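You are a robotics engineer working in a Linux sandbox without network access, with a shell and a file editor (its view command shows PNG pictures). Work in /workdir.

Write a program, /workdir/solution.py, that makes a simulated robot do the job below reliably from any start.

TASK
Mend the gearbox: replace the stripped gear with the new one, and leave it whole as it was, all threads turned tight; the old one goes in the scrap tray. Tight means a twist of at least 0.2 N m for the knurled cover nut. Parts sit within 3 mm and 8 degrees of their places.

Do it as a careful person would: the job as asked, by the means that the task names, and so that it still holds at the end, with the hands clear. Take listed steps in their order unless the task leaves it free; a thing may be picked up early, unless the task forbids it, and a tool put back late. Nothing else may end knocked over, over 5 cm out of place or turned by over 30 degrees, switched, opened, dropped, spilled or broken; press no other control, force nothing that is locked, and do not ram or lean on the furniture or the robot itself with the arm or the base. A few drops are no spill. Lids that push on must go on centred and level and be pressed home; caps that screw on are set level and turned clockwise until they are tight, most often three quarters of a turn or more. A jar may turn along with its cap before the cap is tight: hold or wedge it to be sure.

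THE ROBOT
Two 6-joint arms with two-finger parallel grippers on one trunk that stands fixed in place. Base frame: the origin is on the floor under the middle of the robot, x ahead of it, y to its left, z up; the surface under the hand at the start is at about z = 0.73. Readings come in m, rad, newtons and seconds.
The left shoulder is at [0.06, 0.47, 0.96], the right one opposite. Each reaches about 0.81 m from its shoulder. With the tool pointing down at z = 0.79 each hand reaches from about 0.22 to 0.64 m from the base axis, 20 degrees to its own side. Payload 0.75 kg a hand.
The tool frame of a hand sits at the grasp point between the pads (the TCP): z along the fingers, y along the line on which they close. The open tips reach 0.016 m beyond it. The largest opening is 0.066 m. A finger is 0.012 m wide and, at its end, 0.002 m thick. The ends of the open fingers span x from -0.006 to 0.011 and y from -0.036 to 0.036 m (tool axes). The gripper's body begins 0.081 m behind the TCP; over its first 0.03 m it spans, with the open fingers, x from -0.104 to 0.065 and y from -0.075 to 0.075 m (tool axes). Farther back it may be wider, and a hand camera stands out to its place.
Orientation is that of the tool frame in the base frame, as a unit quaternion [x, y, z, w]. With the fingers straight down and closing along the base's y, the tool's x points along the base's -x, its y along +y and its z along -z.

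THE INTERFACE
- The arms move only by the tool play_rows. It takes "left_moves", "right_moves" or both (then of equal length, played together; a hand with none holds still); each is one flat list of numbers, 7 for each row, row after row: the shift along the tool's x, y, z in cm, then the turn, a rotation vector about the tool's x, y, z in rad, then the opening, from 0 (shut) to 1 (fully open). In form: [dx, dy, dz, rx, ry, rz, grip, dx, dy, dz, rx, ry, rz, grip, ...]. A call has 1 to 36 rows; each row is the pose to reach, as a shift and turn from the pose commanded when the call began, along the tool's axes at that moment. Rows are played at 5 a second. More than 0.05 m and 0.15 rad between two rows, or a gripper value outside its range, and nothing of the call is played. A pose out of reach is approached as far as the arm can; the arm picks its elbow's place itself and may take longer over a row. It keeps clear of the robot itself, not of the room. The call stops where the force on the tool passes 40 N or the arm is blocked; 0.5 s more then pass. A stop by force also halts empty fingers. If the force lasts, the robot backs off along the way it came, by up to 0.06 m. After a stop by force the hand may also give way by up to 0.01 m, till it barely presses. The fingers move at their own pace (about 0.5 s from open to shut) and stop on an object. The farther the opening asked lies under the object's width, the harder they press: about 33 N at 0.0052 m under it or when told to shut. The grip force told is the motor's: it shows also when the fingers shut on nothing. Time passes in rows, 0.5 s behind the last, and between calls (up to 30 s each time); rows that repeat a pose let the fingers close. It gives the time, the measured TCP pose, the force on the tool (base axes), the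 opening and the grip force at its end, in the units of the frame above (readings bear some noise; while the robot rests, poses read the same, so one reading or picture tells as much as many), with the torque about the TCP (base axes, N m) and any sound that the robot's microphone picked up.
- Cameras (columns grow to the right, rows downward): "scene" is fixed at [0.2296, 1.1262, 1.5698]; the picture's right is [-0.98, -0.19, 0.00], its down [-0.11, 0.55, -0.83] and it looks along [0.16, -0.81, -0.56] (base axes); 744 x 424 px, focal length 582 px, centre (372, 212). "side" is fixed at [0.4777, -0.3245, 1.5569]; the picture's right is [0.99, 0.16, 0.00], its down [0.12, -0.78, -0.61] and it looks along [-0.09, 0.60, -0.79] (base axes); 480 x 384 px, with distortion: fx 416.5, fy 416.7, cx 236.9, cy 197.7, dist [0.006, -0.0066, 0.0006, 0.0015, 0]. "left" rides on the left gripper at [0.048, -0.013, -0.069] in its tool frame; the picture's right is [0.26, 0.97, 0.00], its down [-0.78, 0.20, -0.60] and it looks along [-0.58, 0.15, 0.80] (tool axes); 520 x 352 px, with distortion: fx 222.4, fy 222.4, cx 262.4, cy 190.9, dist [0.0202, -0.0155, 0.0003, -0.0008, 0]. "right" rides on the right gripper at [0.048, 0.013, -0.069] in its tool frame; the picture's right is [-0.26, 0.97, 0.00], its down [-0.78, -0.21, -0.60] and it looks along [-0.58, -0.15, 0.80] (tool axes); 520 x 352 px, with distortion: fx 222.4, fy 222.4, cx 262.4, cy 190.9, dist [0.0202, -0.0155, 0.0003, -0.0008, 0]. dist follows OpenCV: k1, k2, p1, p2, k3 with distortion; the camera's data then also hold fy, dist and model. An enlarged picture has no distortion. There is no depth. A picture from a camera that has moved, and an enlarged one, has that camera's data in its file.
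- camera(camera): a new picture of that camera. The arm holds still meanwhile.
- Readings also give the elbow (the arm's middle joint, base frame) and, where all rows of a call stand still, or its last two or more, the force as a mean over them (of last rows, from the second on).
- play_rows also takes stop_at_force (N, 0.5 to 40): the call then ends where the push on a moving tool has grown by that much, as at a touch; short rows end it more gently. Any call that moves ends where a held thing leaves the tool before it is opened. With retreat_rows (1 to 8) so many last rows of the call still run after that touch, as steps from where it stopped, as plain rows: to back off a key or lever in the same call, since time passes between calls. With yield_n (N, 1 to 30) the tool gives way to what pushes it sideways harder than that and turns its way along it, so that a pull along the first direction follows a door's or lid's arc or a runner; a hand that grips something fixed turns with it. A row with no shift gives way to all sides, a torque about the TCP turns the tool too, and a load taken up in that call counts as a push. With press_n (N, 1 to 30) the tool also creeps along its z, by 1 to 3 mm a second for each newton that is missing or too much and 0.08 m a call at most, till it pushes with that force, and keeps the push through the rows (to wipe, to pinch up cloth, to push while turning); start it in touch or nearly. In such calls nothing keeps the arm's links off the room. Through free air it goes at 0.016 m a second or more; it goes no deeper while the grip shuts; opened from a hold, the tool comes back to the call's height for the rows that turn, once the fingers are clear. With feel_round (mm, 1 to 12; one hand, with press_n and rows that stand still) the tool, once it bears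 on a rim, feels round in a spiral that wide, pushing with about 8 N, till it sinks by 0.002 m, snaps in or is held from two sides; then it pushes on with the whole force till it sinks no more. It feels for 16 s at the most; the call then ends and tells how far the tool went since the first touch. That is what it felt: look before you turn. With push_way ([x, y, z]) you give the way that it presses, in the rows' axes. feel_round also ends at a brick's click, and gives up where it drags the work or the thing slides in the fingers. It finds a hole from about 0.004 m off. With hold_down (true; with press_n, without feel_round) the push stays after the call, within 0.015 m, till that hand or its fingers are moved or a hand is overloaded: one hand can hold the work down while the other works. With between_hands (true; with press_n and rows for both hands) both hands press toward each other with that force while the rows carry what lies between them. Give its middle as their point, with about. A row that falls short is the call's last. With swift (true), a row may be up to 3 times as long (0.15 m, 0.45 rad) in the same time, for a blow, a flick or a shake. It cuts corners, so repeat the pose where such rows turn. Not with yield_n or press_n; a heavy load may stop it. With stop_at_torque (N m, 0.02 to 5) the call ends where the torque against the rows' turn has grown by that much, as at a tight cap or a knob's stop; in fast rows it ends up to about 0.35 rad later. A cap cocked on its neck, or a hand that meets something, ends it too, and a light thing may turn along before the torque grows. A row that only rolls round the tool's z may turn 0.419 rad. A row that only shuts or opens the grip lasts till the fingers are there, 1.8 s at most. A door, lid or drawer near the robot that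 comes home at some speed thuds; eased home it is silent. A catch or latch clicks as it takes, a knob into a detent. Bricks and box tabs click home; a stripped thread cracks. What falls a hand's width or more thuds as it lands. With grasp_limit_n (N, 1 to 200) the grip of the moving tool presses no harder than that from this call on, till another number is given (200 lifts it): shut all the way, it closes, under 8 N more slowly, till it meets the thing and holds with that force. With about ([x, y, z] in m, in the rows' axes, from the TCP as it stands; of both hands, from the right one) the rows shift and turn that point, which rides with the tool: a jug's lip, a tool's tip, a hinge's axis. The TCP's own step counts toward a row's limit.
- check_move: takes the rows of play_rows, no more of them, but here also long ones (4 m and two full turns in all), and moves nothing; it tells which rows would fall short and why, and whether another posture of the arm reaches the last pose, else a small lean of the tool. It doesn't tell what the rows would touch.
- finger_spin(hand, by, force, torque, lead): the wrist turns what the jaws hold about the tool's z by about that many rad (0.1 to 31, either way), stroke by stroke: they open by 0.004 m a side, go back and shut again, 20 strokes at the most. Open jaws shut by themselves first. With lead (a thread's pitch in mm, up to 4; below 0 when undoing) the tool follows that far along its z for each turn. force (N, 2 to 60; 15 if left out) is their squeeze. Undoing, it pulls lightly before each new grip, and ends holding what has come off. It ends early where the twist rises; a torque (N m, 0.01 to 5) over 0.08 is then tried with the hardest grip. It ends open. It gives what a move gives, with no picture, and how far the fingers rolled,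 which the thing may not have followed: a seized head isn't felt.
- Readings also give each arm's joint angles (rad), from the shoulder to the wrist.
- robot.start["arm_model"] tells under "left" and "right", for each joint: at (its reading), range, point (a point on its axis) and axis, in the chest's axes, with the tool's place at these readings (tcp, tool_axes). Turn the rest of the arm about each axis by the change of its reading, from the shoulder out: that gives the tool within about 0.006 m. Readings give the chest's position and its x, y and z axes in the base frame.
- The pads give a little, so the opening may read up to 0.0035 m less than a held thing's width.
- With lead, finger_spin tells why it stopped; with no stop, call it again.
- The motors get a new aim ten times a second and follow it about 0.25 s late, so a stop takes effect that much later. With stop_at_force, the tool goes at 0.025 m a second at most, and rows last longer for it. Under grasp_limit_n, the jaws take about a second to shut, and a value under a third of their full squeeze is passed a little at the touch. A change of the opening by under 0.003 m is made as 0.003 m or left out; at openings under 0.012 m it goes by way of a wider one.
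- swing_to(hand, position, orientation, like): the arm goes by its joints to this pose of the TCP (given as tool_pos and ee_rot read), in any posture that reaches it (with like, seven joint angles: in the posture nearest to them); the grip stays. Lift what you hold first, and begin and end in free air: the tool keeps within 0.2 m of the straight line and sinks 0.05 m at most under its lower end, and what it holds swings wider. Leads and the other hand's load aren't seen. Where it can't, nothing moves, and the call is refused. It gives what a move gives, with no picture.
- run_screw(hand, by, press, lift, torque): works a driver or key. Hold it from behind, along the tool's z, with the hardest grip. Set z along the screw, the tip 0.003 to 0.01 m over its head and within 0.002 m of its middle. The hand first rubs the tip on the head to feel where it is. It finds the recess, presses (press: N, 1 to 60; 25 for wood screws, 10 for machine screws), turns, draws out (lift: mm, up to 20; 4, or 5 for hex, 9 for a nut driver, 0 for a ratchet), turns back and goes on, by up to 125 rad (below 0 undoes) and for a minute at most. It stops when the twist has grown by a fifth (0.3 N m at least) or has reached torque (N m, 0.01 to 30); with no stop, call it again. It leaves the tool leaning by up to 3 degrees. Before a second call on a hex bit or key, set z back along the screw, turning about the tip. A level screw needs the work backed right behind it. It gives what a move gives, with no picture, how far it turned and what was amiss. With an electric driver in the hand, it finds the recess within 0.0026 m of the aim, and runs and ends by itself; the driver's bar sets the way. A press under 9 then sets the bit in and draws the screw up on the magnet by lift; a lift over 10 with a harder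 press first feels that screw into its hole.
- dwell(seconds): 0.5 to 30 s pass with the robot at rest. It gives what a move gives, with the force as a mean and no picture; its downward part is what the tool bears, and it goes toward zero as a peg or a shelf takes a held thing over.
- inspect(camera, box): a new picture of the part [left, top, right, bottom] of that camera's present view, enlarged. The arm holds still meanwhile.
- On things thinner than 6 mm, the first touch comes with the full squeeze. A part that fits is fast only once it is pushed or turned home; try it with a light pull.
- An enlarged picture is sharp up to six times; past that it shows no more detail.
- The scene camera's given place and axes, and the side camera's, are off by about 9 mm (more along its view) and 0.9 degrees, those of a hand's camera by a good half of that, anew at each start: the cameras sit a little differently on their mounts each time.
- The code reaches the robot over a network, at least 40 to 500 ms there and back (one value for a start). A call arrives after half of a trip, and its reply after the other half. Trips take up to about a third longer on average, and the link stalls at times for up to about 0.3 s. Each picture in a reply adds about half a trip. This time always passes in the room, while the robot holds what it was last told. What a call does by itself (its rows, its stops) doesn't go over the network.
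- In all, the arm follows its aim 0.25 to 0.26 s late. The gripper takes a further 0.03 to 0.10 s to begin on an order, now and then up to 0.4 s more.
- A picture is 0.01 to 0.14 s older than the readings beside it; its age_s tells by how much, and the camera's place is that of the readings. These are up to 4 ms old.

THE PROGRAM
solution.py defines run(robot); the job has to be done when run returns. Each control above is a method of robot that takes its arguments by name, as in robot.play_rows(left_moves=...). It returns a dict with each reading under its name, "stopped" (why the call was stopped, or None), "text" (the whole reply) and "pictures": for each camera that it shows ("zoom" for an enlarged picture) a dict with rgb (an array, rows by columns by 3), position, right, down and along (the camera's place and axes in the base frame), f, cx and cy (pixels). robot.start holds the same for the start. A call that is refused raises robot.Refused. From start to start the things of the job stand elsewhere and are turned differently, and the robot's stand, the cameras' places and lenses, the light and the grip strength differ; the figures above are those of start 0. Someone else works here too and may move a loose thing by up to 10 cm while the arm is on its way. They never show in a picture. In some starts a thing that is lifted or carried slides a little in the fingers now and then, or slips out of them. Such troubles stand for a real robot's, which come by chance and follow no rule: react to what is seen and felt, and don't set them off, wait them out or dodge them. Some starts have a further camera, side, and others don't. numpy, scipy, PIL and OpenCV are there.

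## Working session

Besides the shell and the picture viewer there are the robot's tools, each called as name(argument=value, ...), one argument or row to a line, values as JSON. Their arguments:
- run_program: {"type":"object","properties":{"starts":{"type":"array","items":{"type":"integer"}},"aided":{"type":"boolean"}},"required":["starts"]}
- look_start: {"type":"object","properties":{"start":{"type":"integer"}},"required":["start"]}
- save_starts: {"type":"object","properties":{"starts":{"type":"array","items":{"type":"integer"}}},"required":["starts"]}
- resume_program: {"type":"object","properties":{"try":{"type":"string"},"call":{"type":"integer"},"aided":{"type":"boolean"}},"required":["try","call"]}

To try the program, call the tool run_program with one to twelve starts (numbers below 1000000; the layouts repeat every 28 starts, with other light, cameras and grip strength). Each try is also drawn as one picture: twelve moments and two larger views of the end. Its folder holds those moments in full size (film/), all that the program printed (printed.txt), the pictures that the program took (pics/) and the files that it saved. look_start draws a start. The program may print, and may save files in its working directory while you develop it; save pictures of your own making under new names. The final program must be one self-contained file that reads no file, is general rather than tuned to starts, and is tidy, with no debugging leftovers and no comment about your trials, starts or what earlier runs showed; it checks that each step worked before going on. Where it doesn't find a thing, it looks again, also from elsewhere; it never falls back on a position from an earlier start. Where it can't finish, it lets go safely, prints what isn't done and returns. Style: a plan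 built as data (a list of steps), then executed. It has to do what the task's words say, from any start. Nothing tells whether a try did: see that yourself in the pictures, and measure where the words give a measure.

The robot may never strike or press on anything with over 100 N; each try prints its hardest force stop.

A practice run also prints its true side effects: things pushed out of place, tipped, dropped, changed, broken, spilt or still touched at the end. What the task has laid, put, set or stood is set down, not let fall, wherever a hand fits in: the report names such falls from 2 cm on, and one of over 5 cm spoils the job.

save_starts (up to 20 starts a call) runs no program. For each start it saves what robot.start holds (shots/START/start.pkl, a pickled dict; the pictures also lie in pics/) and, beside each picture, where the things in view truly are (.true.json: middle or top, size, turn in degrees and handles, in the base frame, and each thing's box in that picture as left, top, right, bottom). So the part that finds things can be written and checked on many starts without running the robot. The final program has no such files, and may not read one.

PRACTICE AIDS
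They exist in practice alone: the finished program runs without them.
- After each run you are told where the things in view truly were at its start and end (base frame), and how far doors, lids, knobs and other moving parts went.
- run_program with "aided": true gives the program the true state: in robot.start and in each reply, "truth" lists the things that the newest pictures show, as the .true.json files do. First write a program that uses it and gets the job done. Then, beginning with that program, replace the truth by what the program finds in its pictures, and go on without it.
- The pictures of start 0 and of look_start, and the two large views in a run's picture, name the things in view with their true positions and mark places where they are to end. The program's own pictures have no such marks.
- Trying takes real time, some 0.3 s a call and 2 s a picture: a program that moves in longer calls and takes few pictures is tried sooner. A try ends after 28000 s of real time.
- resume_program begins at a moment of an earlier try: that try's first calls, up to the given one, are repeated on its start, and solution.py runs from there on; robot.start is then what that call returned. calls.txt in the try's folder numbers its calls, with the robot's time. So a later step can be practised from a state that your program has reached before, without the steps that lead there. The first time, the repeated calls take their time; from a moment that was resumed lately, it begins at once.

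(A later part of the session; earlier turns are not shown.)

```bash
cd /workdir && cat src/d_view.py src/e_arm.py
```

```text
# ---------------------------------------------------------------- fitting edge models to a picture

def camera_pose(picture):
    axes = np.c_[picture['right'], picture['down'], picture['along']]
    return pose(Rotation.from_matrix(axes).as_matrix(), picture['position'])


class View:
    """A picture without distortion, taken from the pose eye."""

    def __init__(self, picture, eye):
        self.rgb, self.eye, self.f = picture['rgb'], eye, picture['f']
        self.centre = np.array([picture['cx'], picture['cy']]) - 0.5
        self.size = np.array(self.rgb.shape[1::-1])
        self.blocked = np.zeros(self.rgb.shape[:2], np.uint8)
        self.trace(np.sqrt(self.rgb.astype(np.float32) + 12) * 20)

    def tint(self, colour):
        return np.log(self.rgb + np.float32(20)) @ np.float32(colour)

    def trace_only(self, colour):
        """Keep only the outlines of what has this colour."""
        self.trace(np.dstack([40 * np.clip(self.tint(colour), 0.25, 0.6)] * 3))

    def trace(self, image):
        self.image = cv2.GaussianBlur(image, (0, 0), 0.8)
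        smooth = cv2.GaussianBlur(self.image, (0, 0), 0.8)
        gx, gy = cv2.Sobel(smooth, cv2.CV_32F, 1, 0) / 8, cv2.Sobel(smooth, cv2.CV_32F, 0, 1) / 8
        a, b = (gx * gx - gy * gy).mean(2), (2 * gx * gy).mean(2)
        slope, way = np.sqrt(np.hypot(a, b)), np.arctan2(b, a) / 2
        grid = np.dstack(np.meshgrid(*map(np.arange, self.size)))
        beside = [self.sample(slope, grid + k * np.dstack([np.cos(way), np.sin(way)])) for k in (-1, 1)]
        self.noise = max(0.25, float(np.median(slope)))
        ridge = (slope >= np.maximum(*beside)) * np.clip((slope / self.noise - 1.5) / 4, 0, 1)
        self.ridges = np.dstack([ridge * np.cos(2 * way), ridge * np.sin(2 * way)]).astype(np.float32)

    @staticmethod
    def sample(image, pixels):
        return cv2.remap(image, pixels.astype(np.float32), None, cv2.INTER_LINEAR, borderMode=cv2.BORDER_REPLICATE)

    def project(self, points):
        local = apply(inv(self.eye), points)
        return self.centre + self.f * local[..., :2] / np.maximum(local[..., 2:], 1e-3)

    def on_plane(self, pixel, z):
        ray = self.eye[:3, :3] @ np.r_[pixel - self.centre, self.f]
        return self.eye[:3, 3] + ray * (z - self.eye[2, 3]) / ray[2]

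    def block(self, points, margin=7):
        """Leave out the part of the picture that lies within the outline of these points."""
        outline = cv2.convexHull(np.clip(self.project(points), -3e3, 3e3).astype(np.int32))
        cv2.fillConvexPoly(self.blocked, outline, 1)
        cv2.polylines(self.blocked, [outline], True, 1, margin)

    def shown(self, shape, T):
        """The edge samples in sight: points, pixels, normals in the picture, pixels per metre, weights."""
        eye = apply(inv(T), self.eye[:3, 3])
        edges = shape.samples(eye)
        rays = eye - edges[:, :3]
        rays /= np.linalg.norm(rays, axis=1)[:, None]
        local = apply(inv(self.eye) @ T, edges[:, :3])
        pixels = self.project(apply(T, edges[:, :3]))
        good = (local[:, 2] > 0.02) & (pixels > 3).all(1) & (pixels < self.size - 4).all(1)
        good &= ~edges[:, 6:9].any(1) | ((edges[:, 6:9] * rays).sum(1) > 0.08)
        good &= np.abs((edges[:, 3:6] * rays).sum(1)) < 0.985
        k = np.nonzero(good)[0]
        k = k[self.blocked[pixels[k, 1].astype(int), pixels[k, 0].astype(int)] == 0]
        k = k[~shape.hides(edges[k, :3], eye)]
        local, ways = local[k], edges[k, 3:6] @ (self.eye[:3, :3].T @ T[:3, :3]).T
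        tangents = ways[:, :2] * local[:, 2:] - local[:, :2] * ways[:, 2:]
        normals = tangents[:, ::-1] * (-1, 1) / (np.linalg.norm(tangents, axis=1)[:, None] + 1e-12)
        gains = np.c_[normals, -(normals * local[:, :2]).sum(1) / local[:, 2]] * self.f / local[:, 2:]
        return apply(T, edges[k, :3]), pixels[k], normals, gains @ self.eye[:3, :3].T, edges[k, 9]

    def seek(self, pixels, normals, reach):
        """How far along its normal each sample's edge lies in the picture, and how clear it is."""
        steps = np.arange(-reach - 1.5, reach + 1.6, 0.5)
        tangents = normals[:, ::-1] * (1, -1)
        lanes = [self.sample(self.image, (pixels + k * tangents)[:, None] + steps[:, None] * normals[:, None])
                 for k in (-1, 0, 1)]
        profile = sum(lanes) / 3
        across = np.sqrt(((profile[:, 2:] - profile[:, :-2]) ** 2).mean(2))
        along = np.sqrt(((lanes[2] - lanes[0])[:, 2:-2] ** 2).mean(2)) / 2
        a, b, c = across[:, :-2], across[:, 1:-1], across[:, 2:]
        peak = (b >= a) & (b > c) & (along < 0.7 * b)
        offsets = np.where(peak, steps[2:-2] + 0.25 * (a - c) / np.minimum(a - 2 * b + c, -1e-6), 0)
        clarity = peak * np.clip((b / self.noise - 1.5) / 5, 0, 1)
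        merit = clarity * np.sqrt(b / (b.max(1, keepdims=True) + 1e-6)) * np.exp(-0.5 * (offsets / (0.6 * reach)) ** 2)
        best = np.arange(len(pixels)), merit.argmax(1)
        return offsets[best], clarity[best]

    def refine(self, shape, T, doubt, reaches=(7, 5, 4, 3, 2, 2)):
        """The pose near T that fits best, and the share of its edges that the picture bears out.

        doubt is how far T may be off: sideways, in height, in tilt and in yaw.
        """
        prior, stiffness = T, np.diag(np.array(doubt, float)[[0, 0, 1, 2, 2, 3]] ** -2)
        for reach in reaches:
            points, pixels, normals, gains, weights = self.shown(shape, T)
            if weights.sum() < 20:
                return T, 0.0
            offsets, clarity = self.seek(pixels, normals, reach)
            middle = apply(T, shape.middle)
            J = np.c_[gains, np.cross(points - middle, gains)]
            back = np.r_[apply(prior, shape.middle) - middle, turn_vector(prior[:3, :3] @ T[:3, :3].T)]
            x = np.zeros(6)
            for k in range(6):
                w = 0.3 * weights * clarity / (1 + ((offsets - J @ x) / max(0.5, reach / (2 + k))) ** 2)
                x = np.linalg.solve(J.T @ (w[:, None] * J) + stiffness, J.T @ (w * offsets) + stiffness @ back)
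            R = turn(x[3:])
            T = pose(R, middle - R @ middle + x[:3]) @ T
        return T, float(np.average(clarity * np.exp(-0.5 * (offsets - J @ x) ** 2), weights=weights))

    def locate(self, shape, guesses, reach, doubt, keep=6):
        """Slide each guess about on its level by up to reach (m) and refine those that match best."""
        pixel = np.linalg.norm(apply(guesses[0], shape.middle) - self.eye[:3, 3]) / self.f
        step = max(2 * pixel, reach / 25)
        steps = np.arange(-int(reach / step) - 1, int(reach / step) + 2) * step
        shifts = np.array([(x, y, 0) for x in steps for y in steps])
        ridges = cv2.GaussianBlur(self.ridges * (self.blocked == 0)[..., None], (0, 0), step / pixel)
        matches = []
        for T in guesses:
            points, _, normals, _, weights = self.shown(shape, T)
            if weights.sum() < 20:
                continue
            k = slice(None, None, 1 + len(points) // 250)
            doubled = np.c_[normals[:, 0] ** 2 - normals[:, 1] ** 2, 2 * normals.prod(1)] * weights[:, None]
            scores = np.tensordot(self.sample(ridges, self.project(points[k] + shifts[:, None])), doubled[k])
            peaks = np.nonzero(scores >= cv2.dilate(scores.reshape(len(steps), -1), np.ones((5, 5))).ravel())[0]
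            matches += [(scores[i] / weights[k].sum(), flat(*shifts[i]) @ T)
                        for i in peaks[np.argsort(-scores[peaks])[:2]]]
        matches.sort(key=lambda match: -match[0])
        fits = [self.refine(shape, T, doubt) for T in [guesses[0]] + [T for _, T in matches[:keep]]]
        return max(fits, key=lambda fit: fit[1])


# ---------------------------------------------------------------- the arms

JOINTS = [0, 1, 3, 4, 5, 6]
OPEN = 66
HARDEST = 200
SAG_PER_REACH = np.array([0, 50, 28, 0, 0, 0]) * 1e-3
PLAY_PER_REACH = np.array([0, 25, 0, 0, 0, 0]) * 1e-3


class Arm:
    """Moves one arm by its readings, allowing for the sag and the friction of its joints."""

    def __init__(self, robot, side):
        self.robot, self.side = robot, side
        self.outward = 1 if side == 'left' else -1
        self.mirror = np.array([self.outward, 1, 1, self.outward, 1, self.outward])
        model, chest = robot.start['arm_model'][side], np.array(robot.start['chest position'])
        self.zero, self.limits = np.array(model['at'])[JOINTS] * self.mirror, np.array(model['range'])[JOINTS]
        self.pivots = np.array(model['point'])[JOINTS] + chest
        self.axes = np.array(model['axis'])[JOINTS] * self.mirror[:, None]
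        self.axes /= np.linalg.norm(self.axes, axis=1)[:, None]
        self.rest = pose(Rotation.from_matrix(np.array(model['tool_axes']).T).as_matrix(), model['tcp'] + chest)
        self.stretch = np.linalg.norm(np.diff(self.pivots[[1, 2, 4]], axis=0), axis=1).sum()
        self.length = np.linalg.norm(self.rest[:3, 3] - self.pivots[4])
        self.sag, self.play = np.zeros(6), np.array([2, 2.5, 5, 1.5, 2.5, 2]) * 1e-3
        self.variance = np.tile(np.diag([5e-3, 1e-3]) ** 2, (6, 1, 1))
        self.opening = 1.0
        self.note(robot.start)
        self.aim = self.aim_for(self.q)

    def forward(self, q):
        """The tool's pose at these joint angles, and its Jacobian."""
        T, axes, pivots = np.eye(4), [], []
        for axis, pivot, angle in zip(self.axes, self.pivots, q - self.zero):
            axes.append(T[:3, :3] @ axis)
            pivots.append(apply(T, pivot))
            R = turn(axis * angle)
            T = T @ pose(R, pivot - R @ pivot)
        T = T @ self.rest
        return T, np.c_[np.cross(axes, T[:3, 3] - pivots), axes].T

    def solve(self, goal, q):
        """The joint angles nearest to q that reach goal, or None."""
        q = np.array(q)
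        for _ in range(40):
            T, J = self.forward(q)
            miss = np.r_[goal[:3, 3] - T[:3, 3], turn_vector(goal[:3, :3] @ T[:3, :3].T)]
            if np.abs(miss).max() < 1e-6:
                return q
            step = np.linalg.solve(J.T @ J + 1e-7 * np.eye(6), J.T @ miss)
            q += step * min(1, 0.4 / np.abs(step).max())
        return None

    def posture(self, goal):
        """Joint angles for goal with the elbow up and clear of the joints' limits, or None."""
        wrist = goal[:3, 3] - self.length * goal[:3, 2] - self.pivots[1]
        waist, span = -np.arctan2(wrist[1], wrist[0]), np.linalg.norm(wrist)
        if span > self.stretch - 1.5 * MM:
            return None
        bend = np.arccos(span / self.stretch)
        shoulder, elbow = np.arccos(wrist[2] / span) - bend - 0.2, 2 * bend + 0.2
        q = self.solve(goal, [waist, shoulder, elbow, 0, np.pi - shoulder - elbow, wrap(waist + heading(goal) + np.pi)])
        if q is None:
            return None
        q[5] = wrap(q[5])
        inside = (q > self.limits[:, 0] + 0.08).all() and (q < self.limits[:, 1] - 0.08).all()
        return q if inside and q[4] > 0.25 else None

    def lag(self, q, way=0):
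        """How far each joint stays behind its aim when it comes to q from this way (1, -1, or 0 at rest)."""
        levers = self.forward(q)[1][2]
        return self.sag + SAG_PER_REACH * levers + way * (self.play + PLAY_PER_REACH * np.abs(levers))

    def aim_for(self, q, way=0):
        return self.forward(q + self.lag(q, way))[0]

    def note(self, reply):
        q = np.array(reply[self.side + '_joint angles'])[JOINTS] * self.mirror
        T, J = self.forward(q)
        self.q = q + np.linalg.pinv(J[:3]) @ (reply[self.side + '_tool_pos'] - T[:3, 3])
        self.read = self.forward(self.q)[0]
        self.gap, self.push = reply[self.side + '_grip_width'] / MM, reply[self.side + '_force'][2]

    def send(self, aims, **options):
        """Play these poses as rows. The only stop that is no trouble is one at a torque asked for."""
        for first in range(0, len(aims), 36):
            rows = []
            for T in aims[first:first + 36]:
                step = inv(self.aim) @ T
                rows += [*100 * step[:3, 3], *turn_vector(step[:3, :3]), self.opening]
            try:
                reply = self.robot.play_rows(**{self.side + '_moves': [float(x) for x in rows]}, **options)
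            except self.robot.Refused as refusal:
                raise Trouble(f'a move was refused: {refusal}')
            self.aim = T
            self.note(reply)
            if reply['stopped'] or any('out of reach' in key for key in reply):
                self.aim = self.read
                self.variance[:, 0, 0] += 8e-3 ** 2
                if 'torque' not in (reply['stopped'] or ''):
                    raise Trouble(f"the {self.side} hand stopped: {reply['stopped'] or 'out of reach'}")
                break
        return reply

    def learn(self, goal, way, travel):
        """Update each joint's sag and play from how far it stayed behind its goal."""
        for j, miss in enumerate(goal - self.q):
            self.variance[j] += np.diag([5e-4 + 0.01 * min(travel, 0.2), 1e-4]) ** 2
            if way[j]:
                h = np.array([1, way[j]])
                gain = self.variance[j] @ h / (h @ self.variance[j] @ h + 2.5e-3 ** 2)
                self.sag[j] += gain[0] * miss
                self.play[j] = max(0, self.play[j] + gain[1] * miss)
                self.variance[j] -= np.outer(gain, h @ self.variance[j])

    def follow(self, path, free):
        """Go through these joint angles; free tells that nothing is touched on the way."""
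        start, stuck, way, aims = self.q, self.q, np.zeros(6), []
        for q in path:
            moves = np.abs(q - stuck) > 3e-4
            way, stuck = np.where(moves, np.sign(q - stuck), way), np.where(moves, q, stuck)
            if not aims:
                aims.append(self.aim_for(start, 0.8 * way))
            aims.append(self.aim_for(q, way))
        self.send(aims + [aims[-1], aims[-1], self.aim_for(path[-1])])
        if free:
            self.learn(path[-1], way, np.abs(self.q - start).max())

    def glide(self, goal, step, free):
        """Go to goal in a straight line, by step (m) a row at most."""
        end = self.posture(goal)
        if end is None:
            raise Trouble(f'the {self.side} hand cannot reach {np.round(goal[:3, 3], 3)}')
        swing = max(apart(self.read, goal)[1], np.abs(end - self.q).max())
        count = int(np.ceil(max(2, 1.5 * apart(self.read, goal)[0] / step, 1.5 * swing / 0.11)))
        path = []
        for t in np.arange(1, count + 1) / count:
            t = t * t * (3 - 2 * t)
            q = self.q + t * (end - self.q)
            on_line = self.solve(pose(self.forward(q)[0][:3, :3], (1 - t) * self.read[:3, 3] + t * goal[:3, 3]), q)
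            path.append(q if on_line is None else on_line)
        self.follow(path, free)

    def roll_to(self, angle):
        """Turn the last joint alone."""
        count = int(np.ceil(abs(angle - self.q[5]) / 0.41))
        turns = np.linspace(0, self.q[5] - angle, count + 1)
        self.send([self.aim @ flat(yaw=a) for a in [*turns[1:], turns[-1]]])

    def jaws(self, gap, force=HARDEST):
        if gap == 0 or self.opening != gap / OPEN:
            self.opening = gap / OPEN
            self.send([self.aim], grasp_limit_n=force)


class Hand(Arm):
    """An arm with its camera, which shows how far the fingers truly are from where they are read."""

    def __init__(self, robot, side):
        self.load = None
        super().__init__(robot, side)
        self.home = pose(down(0), (0.28, 0.42 * self.outward, 1.05))
        self.lens = robot.start['pictures'][side]
        self.mount = inv(self.read) @ camera_pose(self.lens)
        self.lean, self.rise, self.flange = np.eye(3), 0.0, np.eye(4)
        self.levelled_at = None

    @property
    def tool(self):
        return pose(self.lean @ self.read[:3, :3], self.read[:3, 3] + self.rise * UP) @ self.flange

    @property
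    def eye(self):
        return self.tool @ self.mount

    def as_read(self, T):
        T = T @ inv(self.flange)
        return pose(self.lean.T @ T[:3, :3], T[:3, 3] - self.rise * UP)

    def note(self, reply):
        super().note(reply)
        if self.load:
            self.load.pose = self.tool @ self.load.grip

    def slack(self, tools):
        """For many poses at once: how far the arm stays short of its full stretch, its roll, and its wrist's bend."""
        wrists = tools[:, :3, 3] - self.length * tools[:, :3, 2] @ self.lean - self.pivots[1]
        rolls = np.arctan2(-tools[:, 0, 1], tools[:, 1, 1]) - np.arctan2(wrists[:, 1], wrists[:, 0])
        spans, outward = np.linalg.norm(wrists, axis=1), wrists[:, :2] / np.linalg.norm(wrists[:, :2], axis=1)[:, None]
        forearms = np.arccos(wrists[:, 2] / spans) + np.arccos(np.minimum(spans / self.stretch, 1))
        bends = np.pi - forearms - np.arcsin((tools[:, :2, 2] * outward).sum(1))
        return self.stretch - spans, wrap(rolls), bends

    def within_reach(self, T):
        """T, drawn toward the shoulder as far as is needed to reach it well."""
        inward = (self.pivots[1] - T[:3, 3]) * (1, 1, 0)
        poses = np.array([flat(*inward * share) @ T for share in np.arange(0, 0.5, 0.01)])
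        return poses[np.argmax(self.slack(poses)[0] > 6 * MM)]

    def go(self, T, step=0.04, free=True):
        self.glide(self.as_read(T), step, free)
        if self.load and self.gap < self.load.width - 5:
            raise Trouble(f'the {self.load.name} slipped out of the fingers')

    def carry(self, T, step=0.01, free=True):
        """Bring the load to T; tells by how much (mm) it stayed higher."""
        self.go(T @ inv(self.load.grip), step, free)
        return (self.load.pose[2, 3] - T[2, 3]) / MM

    def settle(self, T, free=True):
        """Go to T again and again till the tool comes to rest near enough to it."""
        for within in np.linspace(0.7, 1.3, 8) * MM:
            if aside(T, self.tool) < within and apart(T, self.tool)[0] < 2 * within and apart(T, self.tool)[1] < DEG:
                return
            self.go(T, 0.005, free)

    def along(self, tools):
        """The joint angles that lead through these poses, each near the one before."""
        path = [self.q]
        for T in tools:
            path.append(self.solve(self.as_read(T), path[-1]))
            if path[-1] is None:
                raise Trouble(f'the {self.side} hand cannot reach {np.round(T[:3, 3], 3)}')
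        return path[1:]

    def circle(self, T, radius):
        """Spiral out from T to this radius, and come back."""
        t = np.arange(1, 33) / 32
        shifts = radius * np.minimum(np.minimum(t / 0.6, 1), 8 * (1 - t)) * np.exp(6j * np.pi * t)
        self.follow(self.along(flat(shift.real, shift.imag) @ T for shift in shifts), free=False)

    def twist(self, centre, start, angle, pace, bear=2.5, **options):
        """From start, screw clockwise round the upright through centre, aiming lower by bear (mm) to keep it pressed."""
        count = int(np.ceil(abs(angle) / pace))
        path = self.along(centre @ flat(z=-(a / (2 * np.pi) * PITCH + bear) * MM, yaw=-a) @ inv(centre) @ start
                          for a in np.arange(1, count + 1) * angle / count)
        return self.send([self.aim_for(q) for q in path + path[-1:] * (count < 36)], **options)

    def picture(self, points, eye):
        """The part of the camera's view that holds these points, enlarged; all of it for no points."""
        size = np.array(self.lens['rgb'].shape[1::-1])
        low, high = 0 * size, size
        if points is not None:
            local = apply(inv(eye), points)
            pixels = (self.lens['cx'], self.lens['cy']) + self.lens['f'] * local[:, :2] / np.maximum(local[:, 2:], 0.01)
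            low, high = np.clip(pixels.min(0), 0, size), np.clip(pixels.max(0), 0, size)
        half = size / 2 * np.clip(((high - low) / size).max(), 0.2, 1)
        middle = np.clip((low + high) / 2, half, size - half)
        box = [int(round(x)) for x in (*middle - half, *middle + half)]
        return View(self.robot.inspect(camera=self.side, box=box)['pictures']['zoom'], eye)

    def calibrate(self):
        """Find the camera's true place on the gripper from the fingers in its picture."""
        shape, mount = finger_shape(self.gap), self.mount
        towards = mount[:3, 3] / np.linalg.norm(mount[:3, 3])
        for span, reach, depths in ((0.07, 0.025, range(-21, 22, 3)), (0.046, 0.002, (0, -2, 2))):
            view = self.picture([(0, y, 0.012) for y in (-span, span)], mount)
            guesses = [flat(*towards * d * MM) for d in sorted(depths, key=abs)]
            T, quality = view.locate(shape, guesses, reach, (0.01, 0.01, 0.01, 0.01), keep=8)
            DBG('fingers', self, view, shape, T, quality)
            mount = inv(T) @ mount
        if quality < 0.65:
            raise Trouble(f'the {self.side} camera does not show its fingers clearly')
        self.mount = mount

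    def view(self, points=None, margin=0.0, of_load=False):
        """A view of these points, less what the fingers and their load hide."""
        if points is not None:
            points = np.vstack([points + (x, y, 0) for x in (-margin, margin) for y in (-margin, margin)])
        view = self.picture(points, self.eye)
        for side in (-1, 1):
            for hull in FINGER_HULLS:
                view.block(apply(self.tool, (np.array(hull) + (0, self.gap / 2, 0)) * (MM, side * MM, MM)))
        if self.load and not of_load:
            edges = apply(self.load.pose, self.load.shape.points)
            for piece in edges[:, None] if self.load.clear else [edges]:
                view.block(piece)
        return view

    def sight(self, thing, guesses, reach, rise, lean, turns=None, margin=0.0):
        """Fit a thing within reach (m) of one of the guesses; it may be off by rise in height and by lean in tilt."""
        view = self.view(apply(guesses[0], thing.shape.points), reach + 3 * MM, thing is self.load)
        if thing.silhouette:
            view.trace_only(thing.cues[0].colour)
        turns, shifts = thing.turns if turns is None else turns, (0,) if thing is self.load else thing.lookalikes
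        starts = [guess @ flat(x * MM, yaw=a) for guess in guesses for x in shifts for a in turns]
        T, quality = view.locate(thing.shape, starts, reach, (reach, rise, lean, 0.1), keep=5 + len(guesses))
        DBG(thing.name, self, view, thing.shape, T, quality)
        return T if quality > thing.enough + margin else None

    def look(self, thing, guess, reach, turns=None):
        """Find a level thing of known height; what it shows of tilt and height is the arm's own error."""
        drift = 1 if self.levelled_at is None else np.dot(apart(self.read, self.levelled_at), (1, 0.04))
        T = self.sight(thing, [guess], reach, min(8, 0.5 + 20 * drift) * MM, min(0.06, 0.003 + 0.08 * drift), turns)
        if T is None or abs(T[2, 3] - guess[2, 3]) > 20 * MM or tilt(T) > 9 * DEG:
            return None
        if thing.silhouette:
            return flat(*T[:2, 3], guess[2, 3], heading(T))
        seen = inv(self.tool) @ T
        self.lean = turn(np.cross(T[:3, 2], UP)) @ self.lean
        self.rise += (guess - self.tool @ seen)[2, 3]
        self.levelled_at = self.read
        if self.load:
            self.load.pose = self.tool @ self.load.grip
        return levelled(self.tool @ seen)

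    def check_load(self):
        """Measure how the load sits in the fingers."""
        part = self.load
        slid = [self.tool @ pose(turn([0, pitch * DEG, 0]), PAD + shift * MM * UP) @ flat(*-PAD) @ part.grip
                for shift in (0, -4, 4) for pitch in (0, -10, 10, -20, 20)]
        for guesses, reach, margin in ((slid[:1], 3 * MM, 0.15), (slid, 7 * MM, 0)):
            T = self.sight(part, guesses, reach, 2 * MM, 0.06, margin=margin)
            if T is not None:
                part.pose, part.grip = T, inv(self.tool) @ T
                return
        raise Trouble(f'the {part.name} is not in the fingers as it should be')

    def true_up(self, sightings):
        """Fit how the fingers sit on the roll axis to views of one level thing at several rolls."""
        def errors(x):
            return pose(turn([*x[:2], 0]), [*x[2:4], 0]), turn([*x[4:], 0]) @ self.lean

        def spread(x):
            flange, lean = errors(x)
            seen = np.array([pose(lean @ read[:3, :3], read[:3, 3]) @ flange @ T for read, T in sightings])
            tops = seen[:, :3, 3] + 0.08 * seen[:, :3, 2]
            return np.r_[(tops - tops.mean(0)).ravel() / 3e-4, seen[:, :2, 2].ravel() / 3e-3,
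                         x[:2] / 0.03, x[2:4] / 4e-3]

        self.flange, self.lean = errors(least_squares(spread, np.zeros(6)).x)
```

```bash
cd /workdir && cat src/f_things.py src/g_bench.py src/h_route.py
```

```text
# ---------------------------------------------------------------- the things, and how they are spotted from afar

TILTS = np.array([0, 10, -10, 20, -20, 28, -28]) * DEG


@dataclass
class Cue:
    """An outline with more of a colour inside than outside; with power 2, also the other way round.

    A slope of that colour counts where it is more than grain times the usual one.
    """
    colour: tuple
    power: int = 1
    grain: float = 5

    def edges(self, view, grid):
        """The colour's slope on this level grid, as complex numbers of length 1 at most, and where it is seen."""
        pixels = view.project(grid)
        seen = (pixels > 2).all(2) & (pixels < view.size - 3).all(2) & (view.sample(view.blocked, pixels) == 0)
        tint = cv2.GaussianBlur(view.tint(self.colour), (0, 0), 0.8)
        tint = cv2.GaussianBlur(view.sample(tint, pixels), (0, 0), 0.8)
        slope = (cv2.Sobel(tint, cv2.CV_32F, 1, 0) + 1j * cv2.Sobel(tint, cv2.CV_32F, 0, 1)) / 8
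        grain = self.grain * max(8e-4, np.median(np.abs(slope[seen]))) if seen.any() else 1
        strength = np.abs(slope) ** 2 / (np.abs(slope) ** 2 + grain ** 2)
        return seen * strength * np.exp(1j * self.power * np.angle(slope)), seen

    def field(self, views, grid):
        """The mean of its edges in these views, as a picture with two channels."""
        edges, seen = zip(*(self.edges(view, grid) for view in views))
        mean = sum(edges) / np.maximum(sum(seen), 1)
        return cv2.GaussianBlur(np.dstack([mean.real, mean.imag]).astype(np.float32), (0, 0), 1.2)

    def stencil(self, points, normals, pad):
        """What its field is like round an outline, whose points (in cells) and normals are complex numbers."""
        stencil, inward = np.zeros((2 * pad + 1, 2 * pad + 1, 2), np.float32), (-normals) ** self.power / len(points)
        cells = np.round(np.c_[points.imag, points.real]).astype(int) + pad
        np.add.at(stencil, tuple(cells.T), np.c_[inward.real, inward.imag])
        return stencil


RED, BLUE, TAN, LIGHT = Cue((1, -0.5, -0.5)), Cue((-1, 0, 1)), Cue((1, 0, -1)), Cue((0.2, 0.2, 0.2))
CONTRAST, TAN_RIM, FAINTLY_DARK = Cue(LIGHT.colour, 2), Cue(TAN.colour, 2, 2), Cue((-1, -1, -1), 1, 2)


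@dataclass(eq=False)
class Thing:
    """Sizes are in mm. Its outline, at the height level, stands out by its cues.

    With silhouette, its shape is only the outline of the first cue's colour. A fit has to be better than enough.
    Its shape fits it fairly well when shifted lengthwise by any of the lookalikes.
    """
    name: str
    size: tuple
    level: float = 0
    cues: tuple = ()
    shape: Shape = None
    silhouette: bool = False
    enough: float = 0.45
    lookalikes: tuple = (0,)
    pose: np.ndarray = None

    @property
    def round(self):
        return self.size[0] == self.size[1]

    @property
    def turns(self):
        """The turns about its axis that a fit starts from."""
        if self.round:
            return wrap(np.arange(0, self.shape.period - 1e-6, 3 * DEG), self.shape.period)
        return wrap(np.arange(0, 180, 6) * DEG, np.pi) if self.silhouette else np.array([0, -4, 4, -8, 8, -12, 12]) * DEG

    def distance(self, points):
        """How far these points lie from it."""
        local, half = apply(inv(self.pose), points), np.array(self.size) * MM / 2
        beyond = np.maximum(np.abs(local - (0, 0, half[2])) - half, 0)
        if self.round:
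            return np.hypot(np.maximum(np.hypot(local[..., 0], local[..., 1]) - half[0], 0), beyond[..., 2])
        return np.linalg.norm(beyond, axis=-1)

    def spot(self, views, centre, reach, height=0, under=()):
        """Its likeliest poses at this height, within reach (m) of centre and under these points, with scores up to 1."""
        cell = np.clip(self.size[0] / 20, 1.5, 4) * MM
        pad = int(np.hypot(*self.size[:2]) / 2 * MM / cell) + 2
        steps = np.arange(-int(reach / cell) - pad, int(reach / cell) + pad + 1) * cell
        xs, ys = np.meshgrid(centre[0] + steps, centre[1] + steps)
        grid = np.dstack([xs, ys, 0 * xs + BOARD_Z + (height + self.level) * MM])
        fields = [cue.field(views, grid) for cue in self.cues]
        rim, (a, b) = Shape(), np.array(self.size[:2]) / 2
        rim.rim(circle(a - 1) if self.round else rectangle(a, b), 0, one_sided=True, step=1)
        yaws, scores = [0] if self.round else np.linspace(0, np.pi, int(1.6 * pad), endpoint=False), []
        for yaw in yaws:
            points, normals = (rim.edges[:, k:k + 2] @ (1, 1j) * np.exp(1j * yaw) for k in (0, 6))
            score = np.mean([cv2.matchTemplate(field, cue.stencil(points / cell, normals, pad), cv2.TM_CCORR)
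                             for cue, field in zip(self.cues, fields)], 0)
            for x, y, _ in under:
                local = (xs - x + 1j * (ys - y))[pad:-pad, pad:-pad] * np.exp(-1j * yaw) / MM
                score *= (np.abs(local.real) < a - 20) & (np.abs(local.imag) < b - 20)
            scores.append(score)
        best, which = np.max(scores, 0), np.argmax(scores, 0)
        peaks = sorted(np.argwhere(best >= cv2.dilate(best, np.ones((pad, pad)))), key=lambda at: -best[tuple(at)])
        return [(flat(xs[0, j + pad], ys[i + pad, 0], BOARD_Z + height * MM, yaws[which[i, j]]), best[i, j])
                for i, j in peaks[:8]]


@dataclass(eq=False)
class Part(Thing):
    """A part of the gearbox. It is held at the height hold, where it is width wide, with the force squeeze.

    On the housing it sits at shaft, with its foot at the height seat; on its way down it may catch at the gates.
    Its place is 'seat', 'shaft' (on it, but not home), 'board', 'tray', 'hand', or None while that is not known.
    """
    slot: str = 'middle'
    hold: float = 24.4
    width: float = 14
    squeeze: float = 12
    shaft: float = 0
    seat: float = 37
    gates: tuple = (MIDDLE_TIP, TEETH_TOP)
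    clear: bool = False
    place: str = 'seat'
    grip: np.ndarray = None

    @property
    def spins(self):
        """The turns about its axis that make no difference to where it is."""
        return np.array([flat(yaw=a) for a in (np.arange(12) * 30 * DEG if self.round else [0])])

    @property
    def grasps(self):
        """The poses of the tool that hold it, in its own frame."""
        return np.array([pose(down(yaw) @ turn([0, a, 0]), (self.hold + 5 * abs(np.sin(a))) * MM * UP) @ flat(*-PAD)
                         for a in TILTS for yaw in ([0] if self.round else [0, np.pi])])


def gearbox_parts():
    gear = dict(size=(51, 51, 26), level=8)
    return [Part('nut', (26, 26, 15), 15, (RED,), nut_shape(),
                 slot='nut', hold=10.5, width=26, squeeze=HARDEST, seat=78, gates=(MIDDLE_TIP,)),
            Part('cover', (148, 38, 8), 8, (LIGHT,), cover_shape(), lookalikes=(0, -SHAFT_X, SHAFT_X),
                 slot='cover', hold=6.5, width=38, seat=64, gates=(MIDDLE_TIP, SIDE_TIP), clear=True),
            Part('output gear', (51, 51, 26), 17.5, (BLUE,), output_gear_shape(),
                 slot='output', shaft=SHAFT_X, gates=(SIDE_TIP, TEETH_TOP)),
            Part('stripped gear', **gear, cues=(TAN,), shape=middle_gear_shape(), enough=0.38),
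            Part('new gear', **gear, cues=(LIGHT,), shape=middle_gear_shape(), place='board')]


# ---------------------------------------------------------------- knowing where things are

ON_HOUSING = ('seat', 'shaft')
WORK_MIDDLE, WORK_REACH = (0.40, 0.05), 0.45
ROUGHLY = 0.035


class Bench:
    """The hands and the things on the board: where they are, and how to get about between them."""

    def __init__(self, robot):
        self.hands = [Hand(robot, side) for side in ('left', 'right')]
        self.parts = {part.name: part for part in gearbox_parts()}
        self.board = Thing('board', (640, 320, 0), -2, (TAN_RIM, FAINTLY_DARK))
        self.behind = Thing('things behind the board', (900, 200, 300))
        self.tray = Thing('scrap tray', (85, 110, 22), 12, (RED,), tray_shape(), silhouette=True, enough=0.6)
        self.housing = Thing('housing', (152, 70, 87), 36, (CONTRAST,), enough=0.47)
        self.pinion = Thing('motor pinion', (27, 27, 26), shape=motor_pinion_shape())
        self.missing, self.unknown = set(), []

    @property
    def holder(self):
        return next((hand for hand in self.hands if hand.load), None)

    def obstacles(self, but=()):
        things = [self.housing, self.tray, self.behind, *self.unknown]
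        things += [part for part in self.parts.values() if part.place == 'board']
        return [thing for thing in things if thing.pose is not None and thing not in but]

    def on_shaft(self, part, height, yaw=0.0):
        return self.housing.pose @ flat(part.shaft * MM, 0, height * MM, yaw)

    def height(self, T):
        return (T[2, 3] - BOARD_Z) / MM

    def travel(self, hand, goal):
        """Take the hand to goal, up and over what stands between, once the other one is out of its way."""
        for other in self.hands:
            if other is not hand and aside(other.tool, other.home) > 0.04:
                self.cross(other, other.home)
        self.cross(hand, goal)

    def cross(self, hand, goal):
        start, load = hand.tool, hand.load
        points = apply(load.grip, load.shape.points) if load else np.array([(0, y, 0.017) for y in (-0.04, 0.04)])
        hang = max(-(points @ T[2, :3]).min() + 0.03 * (np.pi - tilt(T)) for T in (start, goal))
        width = max(np.linalg.norm(points[:, :2], axis=1).max(), 0.06) + 0.015
        track = np.linspace(start[:3, 3], goal[:3, 3], 30) * (1, 1, 0) + BOARD_Z * UP
        tops = [thing.size[2] for thing in self.obstacles([self.behind]) if thing.distance(track).min() < width]
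        level = BOARD_Z + (max(tops + [10]) + 13) * MM + hang
        if aside(start, goal) > 5 * MM or apart(start, goal)[1] > 0.15:
            if start[2, 3] < level - 4 * MM:
                hand.go(flat(z=level - start[2, 3]) @ start, 0.015, free=False)
            if goal[2, 3] < level - 4 * MM:
                hand.go(flat(z=level - goal[2, 3]) @ goal, 0.03)
        hand.go(goal, 0.03)

    def see(self, hand, thing, reach, guess=None, turns=None):
        """Look for a thing within reach (m) of where it was, or of guess, and note where it is now."""
        mounted = [part for part in self.parts.values() if part.place in ON_HOUSING]
        self.housing.shape = housing_shape(tuple(part.slot for part in mounted))
        T = hand.look(thing, levelled(thing.pose if guess is None else guess), reach, turns)
        if T is None:
            return False
        if thing is self.housing and thing.pose is not None:
            T = T @ flat(yaw=np.pi * (abs(wrap(heading(T) - heading(thing.pose))) > np.pi / 2))
            for part in mounted:
                part.pose = T @ inv(thing.pose) @ part.pose
        thing.pose = T
        return True

    def expect(self, hand, thing, reach=ROUGHLY):
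        """As see, for a thing that has to be there."""
        if not self.see(hand, thing, reach):
            self.missing.add(thing)
            raise Trouble(f'the {thing.name} is not where it was')

    def look_closer(self, thing):
        """Look at a thing from near by with the nearer hand, and give that hand."""
        hand = min(self.hands, key=lambda hand: np.linalg.norm(thing.pose[:3, 3] - hand.pivots[1]))
        way = thing.pose[:3, 3] - hand.pivots[1]
        above = pose(down(np.arctan2(way[1], way[0])), (*thing.pose[:2, 3], BOARD_Z + 0.16))
        hand.jaws(OPEN)
        self.travel(hand, hand.within_reach(above))
        self.expect(hand, thing)
        return hand

    def vantages(self, hand):
        """Poses from which the hand sees its side of the board."""
        return [pose(turn([0, -pitch, 0]) @ down(0), (0.27, y * hand.outward, 1.01))
                for y in (0.15, 0.01, 0.33) for pitch in (0.1, 0.45)]

    def search(self):
        """Look over the board from one place after another till nothing is missing."""
        side = next((thing.pose[1, 3] for thing in self.missing if thing.pose is not None), 1)
        hands = [self.holder] if self.holder else sorted(self.hands, key=lambda hand: -hand.outward * side)
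        for hand, vantage in ((hand, T) for k in (0, 2, 4) for hand in hands for T in self.vantages(hand)[k:k + 2]):
            if not hand.load:
                hand.jaws(OPEN)
            self.travel(hand, vantage)
            view = hand.view()
            DBG('wide', hand, view, None, flat(), 0)
            for thing in sorted(self.missing, key=lambda thing: -thing.size[0]):
                view.eye = hand.eye
                if self.recognise(hand, view, thing):
                    self.missing.remove(thing)
            if not self.missing:
                return
        raise Trouble('not found: ' + ', '.join(thing.name for thing in self.missing))

    def recognise(self, hand, view, thing):
        """Try the likeliest places of a thing in a wide view, each with a closer look."""
        guesses, turns = thing.spot([view], WORK_MIDDLE, WORK_REACH), None
        others = self.obstacles(self.missing)
        if thing is self.housing:
            nut, turns = self.parts['nut'], np.arange(0, np.pi, 5 * DEG)
            if nut.place in ON_HOUSING:
                guesses = nut.spot([view], WORK_MIDDLE, WORK_REACH, NUT_HOME)[:3] + guesses[:2]
        guesses = [flat(*T[:2, 3], BOARD_Z, heading(T)) for T, score in guesses
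                   if score > 0.25 and all(other.distance(T[:3, 3] * (1, 1, 0) + BOARD_Z * UP) > 0 for other in others)]
        if not any(self.see(hand, thing, 0.025, guess, turns) for guess in guesses[:4]):
            return False
        if thing is self.housing and self.parts['cover'].pose is None:
            view.eye = hand.eye
            self.note_gearbox(view)
        if isinstance(thing, Part):
            thing.place = 'board'
        return True

    def note_gearbox(self, view):
        """Tell the housing's ends apart by the blue output gear, and note where its parts are."""
        def blueness(T):
            ring = np.c_[circle(16, (SHAFT_X, 0)), np.full(48, 55)] * MM
            return np.median(np.log(view.sample(view.rgb, view.project(apply(T, ring))[None])[0] + 20.0) @ BLUE.colour)

        self.housing.pose = max((self.housing.pose @ flat(yaw=a) for a in (0, np.pi)), key=blueness)
        for part in self.parts.values():
            if part.place == 'seat':
                part.pose = self.on_shaft(part, NUT_HOME if part.slot == 'nut' else part.seat)

    def square_up(self):
        """Correct the nearer hand's heading, so that the housing is in the same place from near and from afar."""
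        hand = self.look_closer(self.housing)
        near = self.housing.pose
        self.travel(hand, min(self.vantages(hand)[::2], key=lambda T: abs(aside(T, near) - 0.2)))
        if self.see(hand, self.housing, ROUGHLY):
            seen, true = ((T - hand.tool)[:2, 3] @ (1, 1j) for T in (self.housing.pose, near))
            hand.lean = turn([0, 0, np.angle(true / seen)]) @ hand.lean
        return hand

    def find_board(self):
        """Find the outline of the board, on which the housing, the tray and the new gear stand."""
        hand, views = self.square_up(), []
        for vantage in self.vantages(hand):
            self.travel(hand, vantage)
            self.see(hand, self.housing, ROUGHLY)
            views.append(hand.view())
            DBG('board', hand, views[-1], None, flat(), 0)
        under = [thing.pose[:3, 3] for thing in self.obstacles([self.behind])]
        T, score = self.board.spot(views, self.housing.pose[:2, 3], 0.16, under=under)[0]
        P('  fit boards', f'q={score:.2f}', show(T))
        if score < 0.1:
            raise Trouble('not found: the board')
        self.board.pose = T @ flat(yaw=np.pi * (T[0, 1] < 0))
        self.behind.pose = self.board.pose @ flat(y=0.33)

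    def over_housing(self, part):
        """Bring the better placed hand over the part's shaft, its camera looking across the housing."""
        above = self.on_shaft(part, 125)[:3, 3]
        tools = np.array([pose(down(heading(self.housing.pose) + a), above) for a in (np.pi / 2, -np.pi / 2)])
        hand = max(self.hands, key=lambda hand: hand.slack(tools)[0][0])
        hand.jaws(OPEN)
        self.travel(hand, tools[np.abs(hand.slack(tools)[1]).argmin()])
        return hand

    def find_on_shaft(self, hand, part):
        """With the hand over the housing: whether the part is on its shaft, and if so, how far down."""
        self.expect(hand, self.housing)
        yaw = heading(inv(self.housing.pose) @ part.pose)
        heights = (NUT_HOME, 75, part.seat) if part.slot == 'nut' else (part.seat, part.gates[-1])
        T = hand.sight(part, [self.on_shaft(part, height, yaw) for height in heights], 3 * MM, 2 * MM, 0.03)
        if T is None or aside(T, self.on_shaft(part, 0)) > 3 * MM:
            part.place = None
            return False
        part.pose, part.place = T, 'seat' if self.height(T) < part.seat + 2.5 else 'shaft'
        return True


# ---------------------------------------------------------------- choosing hands, grasps and resting places

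RELAY_COST = 4.0
NEAREST = 0.29


class Planner(Bench):
    """Weighs the ways to bring a part to a place: with one hand, or by way of a free spot on the board."""

    def goal(self, part, place):
        return raised(self.tray.pose, 4) if place == 'tray' else self.on_shaft(part, part.seat)

    def strain(self, hand, part, place, poses, grasps):
        """How awkward it is to hold the part at each pose, in each of its spins, with each grasp."""
        tools = poses[:, None, None] @ part.spins[:, None] @ grasps
        shape, tools = tools.shape[:3], tools.reshape(-1, 4, 4)
        lifted = tools.copy()
        lifted[:, 2, 3] = BOARD_Z + 0.14
        (low, roll, bend), (high, _, _) = hand.slack(tools), hand.slack(lifted)
        slack, cost = np.minimum(low, high), np.full(len(tools), np.inf)
        k = np.nonzero((slack > 0.010) & (np.abs(roll) < 2.6) & (bend > 0.4))[0]
        tools, half = tools[k], part.width / 2 + 6
        hull = np.array([(x, side * y, z) for side in (-1, 1) for x, y, z in (
            (3, half + 2, 16), (12, half + 16, -16), (-12, half + 16, -16), (27, half + 36, -48), (-25, half + 33, -48),
            (70, 35, -55), (65, 75, -81), (-20, 75, -81), (-104, 75, -81), (-104, 25, -81))]) * MM
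        points = hull @ tools[:, :3, :3].transpose(0, 2, 1) + tools[:, None, :3, 3]
        around = self.obstacles([part, self.housing if place in ON_HOUSING else self.tray if place == 'tray' else None])
        room = np.min([thing.distance(points).min(1) for thing in around], 0)
        slant = np.arccos(np.clip(-tools[:, 2, 2], -1, 1)) / (10 * DEG)
        cramp = 30 * np.maximum(0.06 - slack[k], 0) + 2 * np.maximum(0.7 - bend[k], 0) + 0.02 / (room + 1e-3)
        cost[k] = slant + 0.15 * np.abs(roll[k]) + cramp
        if place in ON_HOUSING:
            cost[k] += 2 * slant + part.round * np.abs(tools[:, :3, 0] @ self.housing.pose[:3, 0])
        return cost.reshape(shape)

    def spots(self, part):
        """The poses in which the part can rest on the board, and how cramped each is."""
        radius = part.size[1] / 2 * MM
        span = (part.size[0] - part.size[1]) / 2 * MM
        poses = np.array([self.board.pose @ flat(x, y, 0, yaw) for x in np.arange(-0.28, 0.281, 0.02)
                          for y in np.arange(-0.12, 0.101, 0.02) for yaw in np.arange(1 if part.round else 6) * np.pi / 6])
        points = poses[:, None, :3, 3] + np.linspace(-span, span, 5)[:, None] * poses[:, None, :3, 0]
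        inside = (np.array(self.board.size[:2]) * MM / 2 - np.abs(apply(inv(self.board.pose), points)[..., :2])).min((1, 2))
        room = np.min([thing.distance(points).min(1) - 0.015 * (thing is self.housing)
                       for thing in self.obstacles([part])] + [inside], 0) - radius
        room[poses[:, 0, 3] < NEAREST] = 0
        way = np.linalg.norm(poses[:, :2, 3] - part.pose[:2, 3], axis=1)
        return poses[room > 0.012], (np.maximum(0.04 - room, 0) * 100 + 2 * way)[room > 0.012]

    def onward(self, hand, part, place, grasps):
        """For each grasp of this hand: the cost of getting the part to place, and where to put it down first."""
        def least(hand, place, poses, grasps):
            return self.strain(hand, part, place, poses, grasps).min(1)

        direct = np.full(len(grasps), np.inf)
        if place != 'board':
            goal = self.goal(part, place)[None]
            direct = least(hand, place, goal, grasps)[0]
        spots, costs = self.spots(part)
        if not len(spots):
            return direct, [None] * len(grasps)
        if place == 'board':
            costs = costs + 5 * np.maximum(0.15 - np.abs(spots[:, 1, 3]), 0)
        else:
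            costs = costs + RELAY_COST + np.min([(least(other, 'board', spots, part.grasps)
                                                  + least(other, place, goal, part.grasps)).min(1) for other in self.hands], 0)
        costs = costs[:, None] + least(hand, 'board', spots, grasps)
        stops = [spots[k] if cost < alone else None for k, cost, alone in zip(costs.argmin(0), costs.min(0), direct)]
        return np.minimum(direct, costs.min(0)), stops

    def best_grasp(self, part, place):
        """The hand that is to take the part to place, and its tool's pose in the part's frame."""
        choices = []
        for hand in self.hands:
            taking = self.strain(hand, part, part.place, part.pose[None], part.grasps)[0]
            if np.isfinite(taking).any():
                costs = taking + self.onward(hand, part, place, part.grasps)[0]
                spin, k = np.unravel_index(costs.argmin(), costs.shape)
                choices.append((costs[spin, k], hand, part.spins[spin] @ part.grasps[k]))
        cost, hand, grasp = min(choices, key=lambda choice: choice[0], default=(np.inf, None, None))
        if not np.isfinite(cost):
            raise Trouble(f'no hand can bring the {part.name} to its place')
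        return hand, grasp

    def best_stop(self, hand, place):
        """Where the hand is to put its load on its way to place: the kind of place, and the load's pose."""
        part = hand.load
        grasp = inv(part.grip)[None]
        (cost,), (stop,) = self.onward(hand, part, place, grasp)
        if not np.isfinite(cost):
            if place == 'board':
                raise Trouble(f'there is no room for the {part.name}')
            return self.best_stop(hand, 'board')
        place, T = (place, self.goal(part, place)) if stop is None else ('board', stop)
        return place, T @ part.spins[self.strain(hand, part, place, T[None], grasp).argmin()]
```

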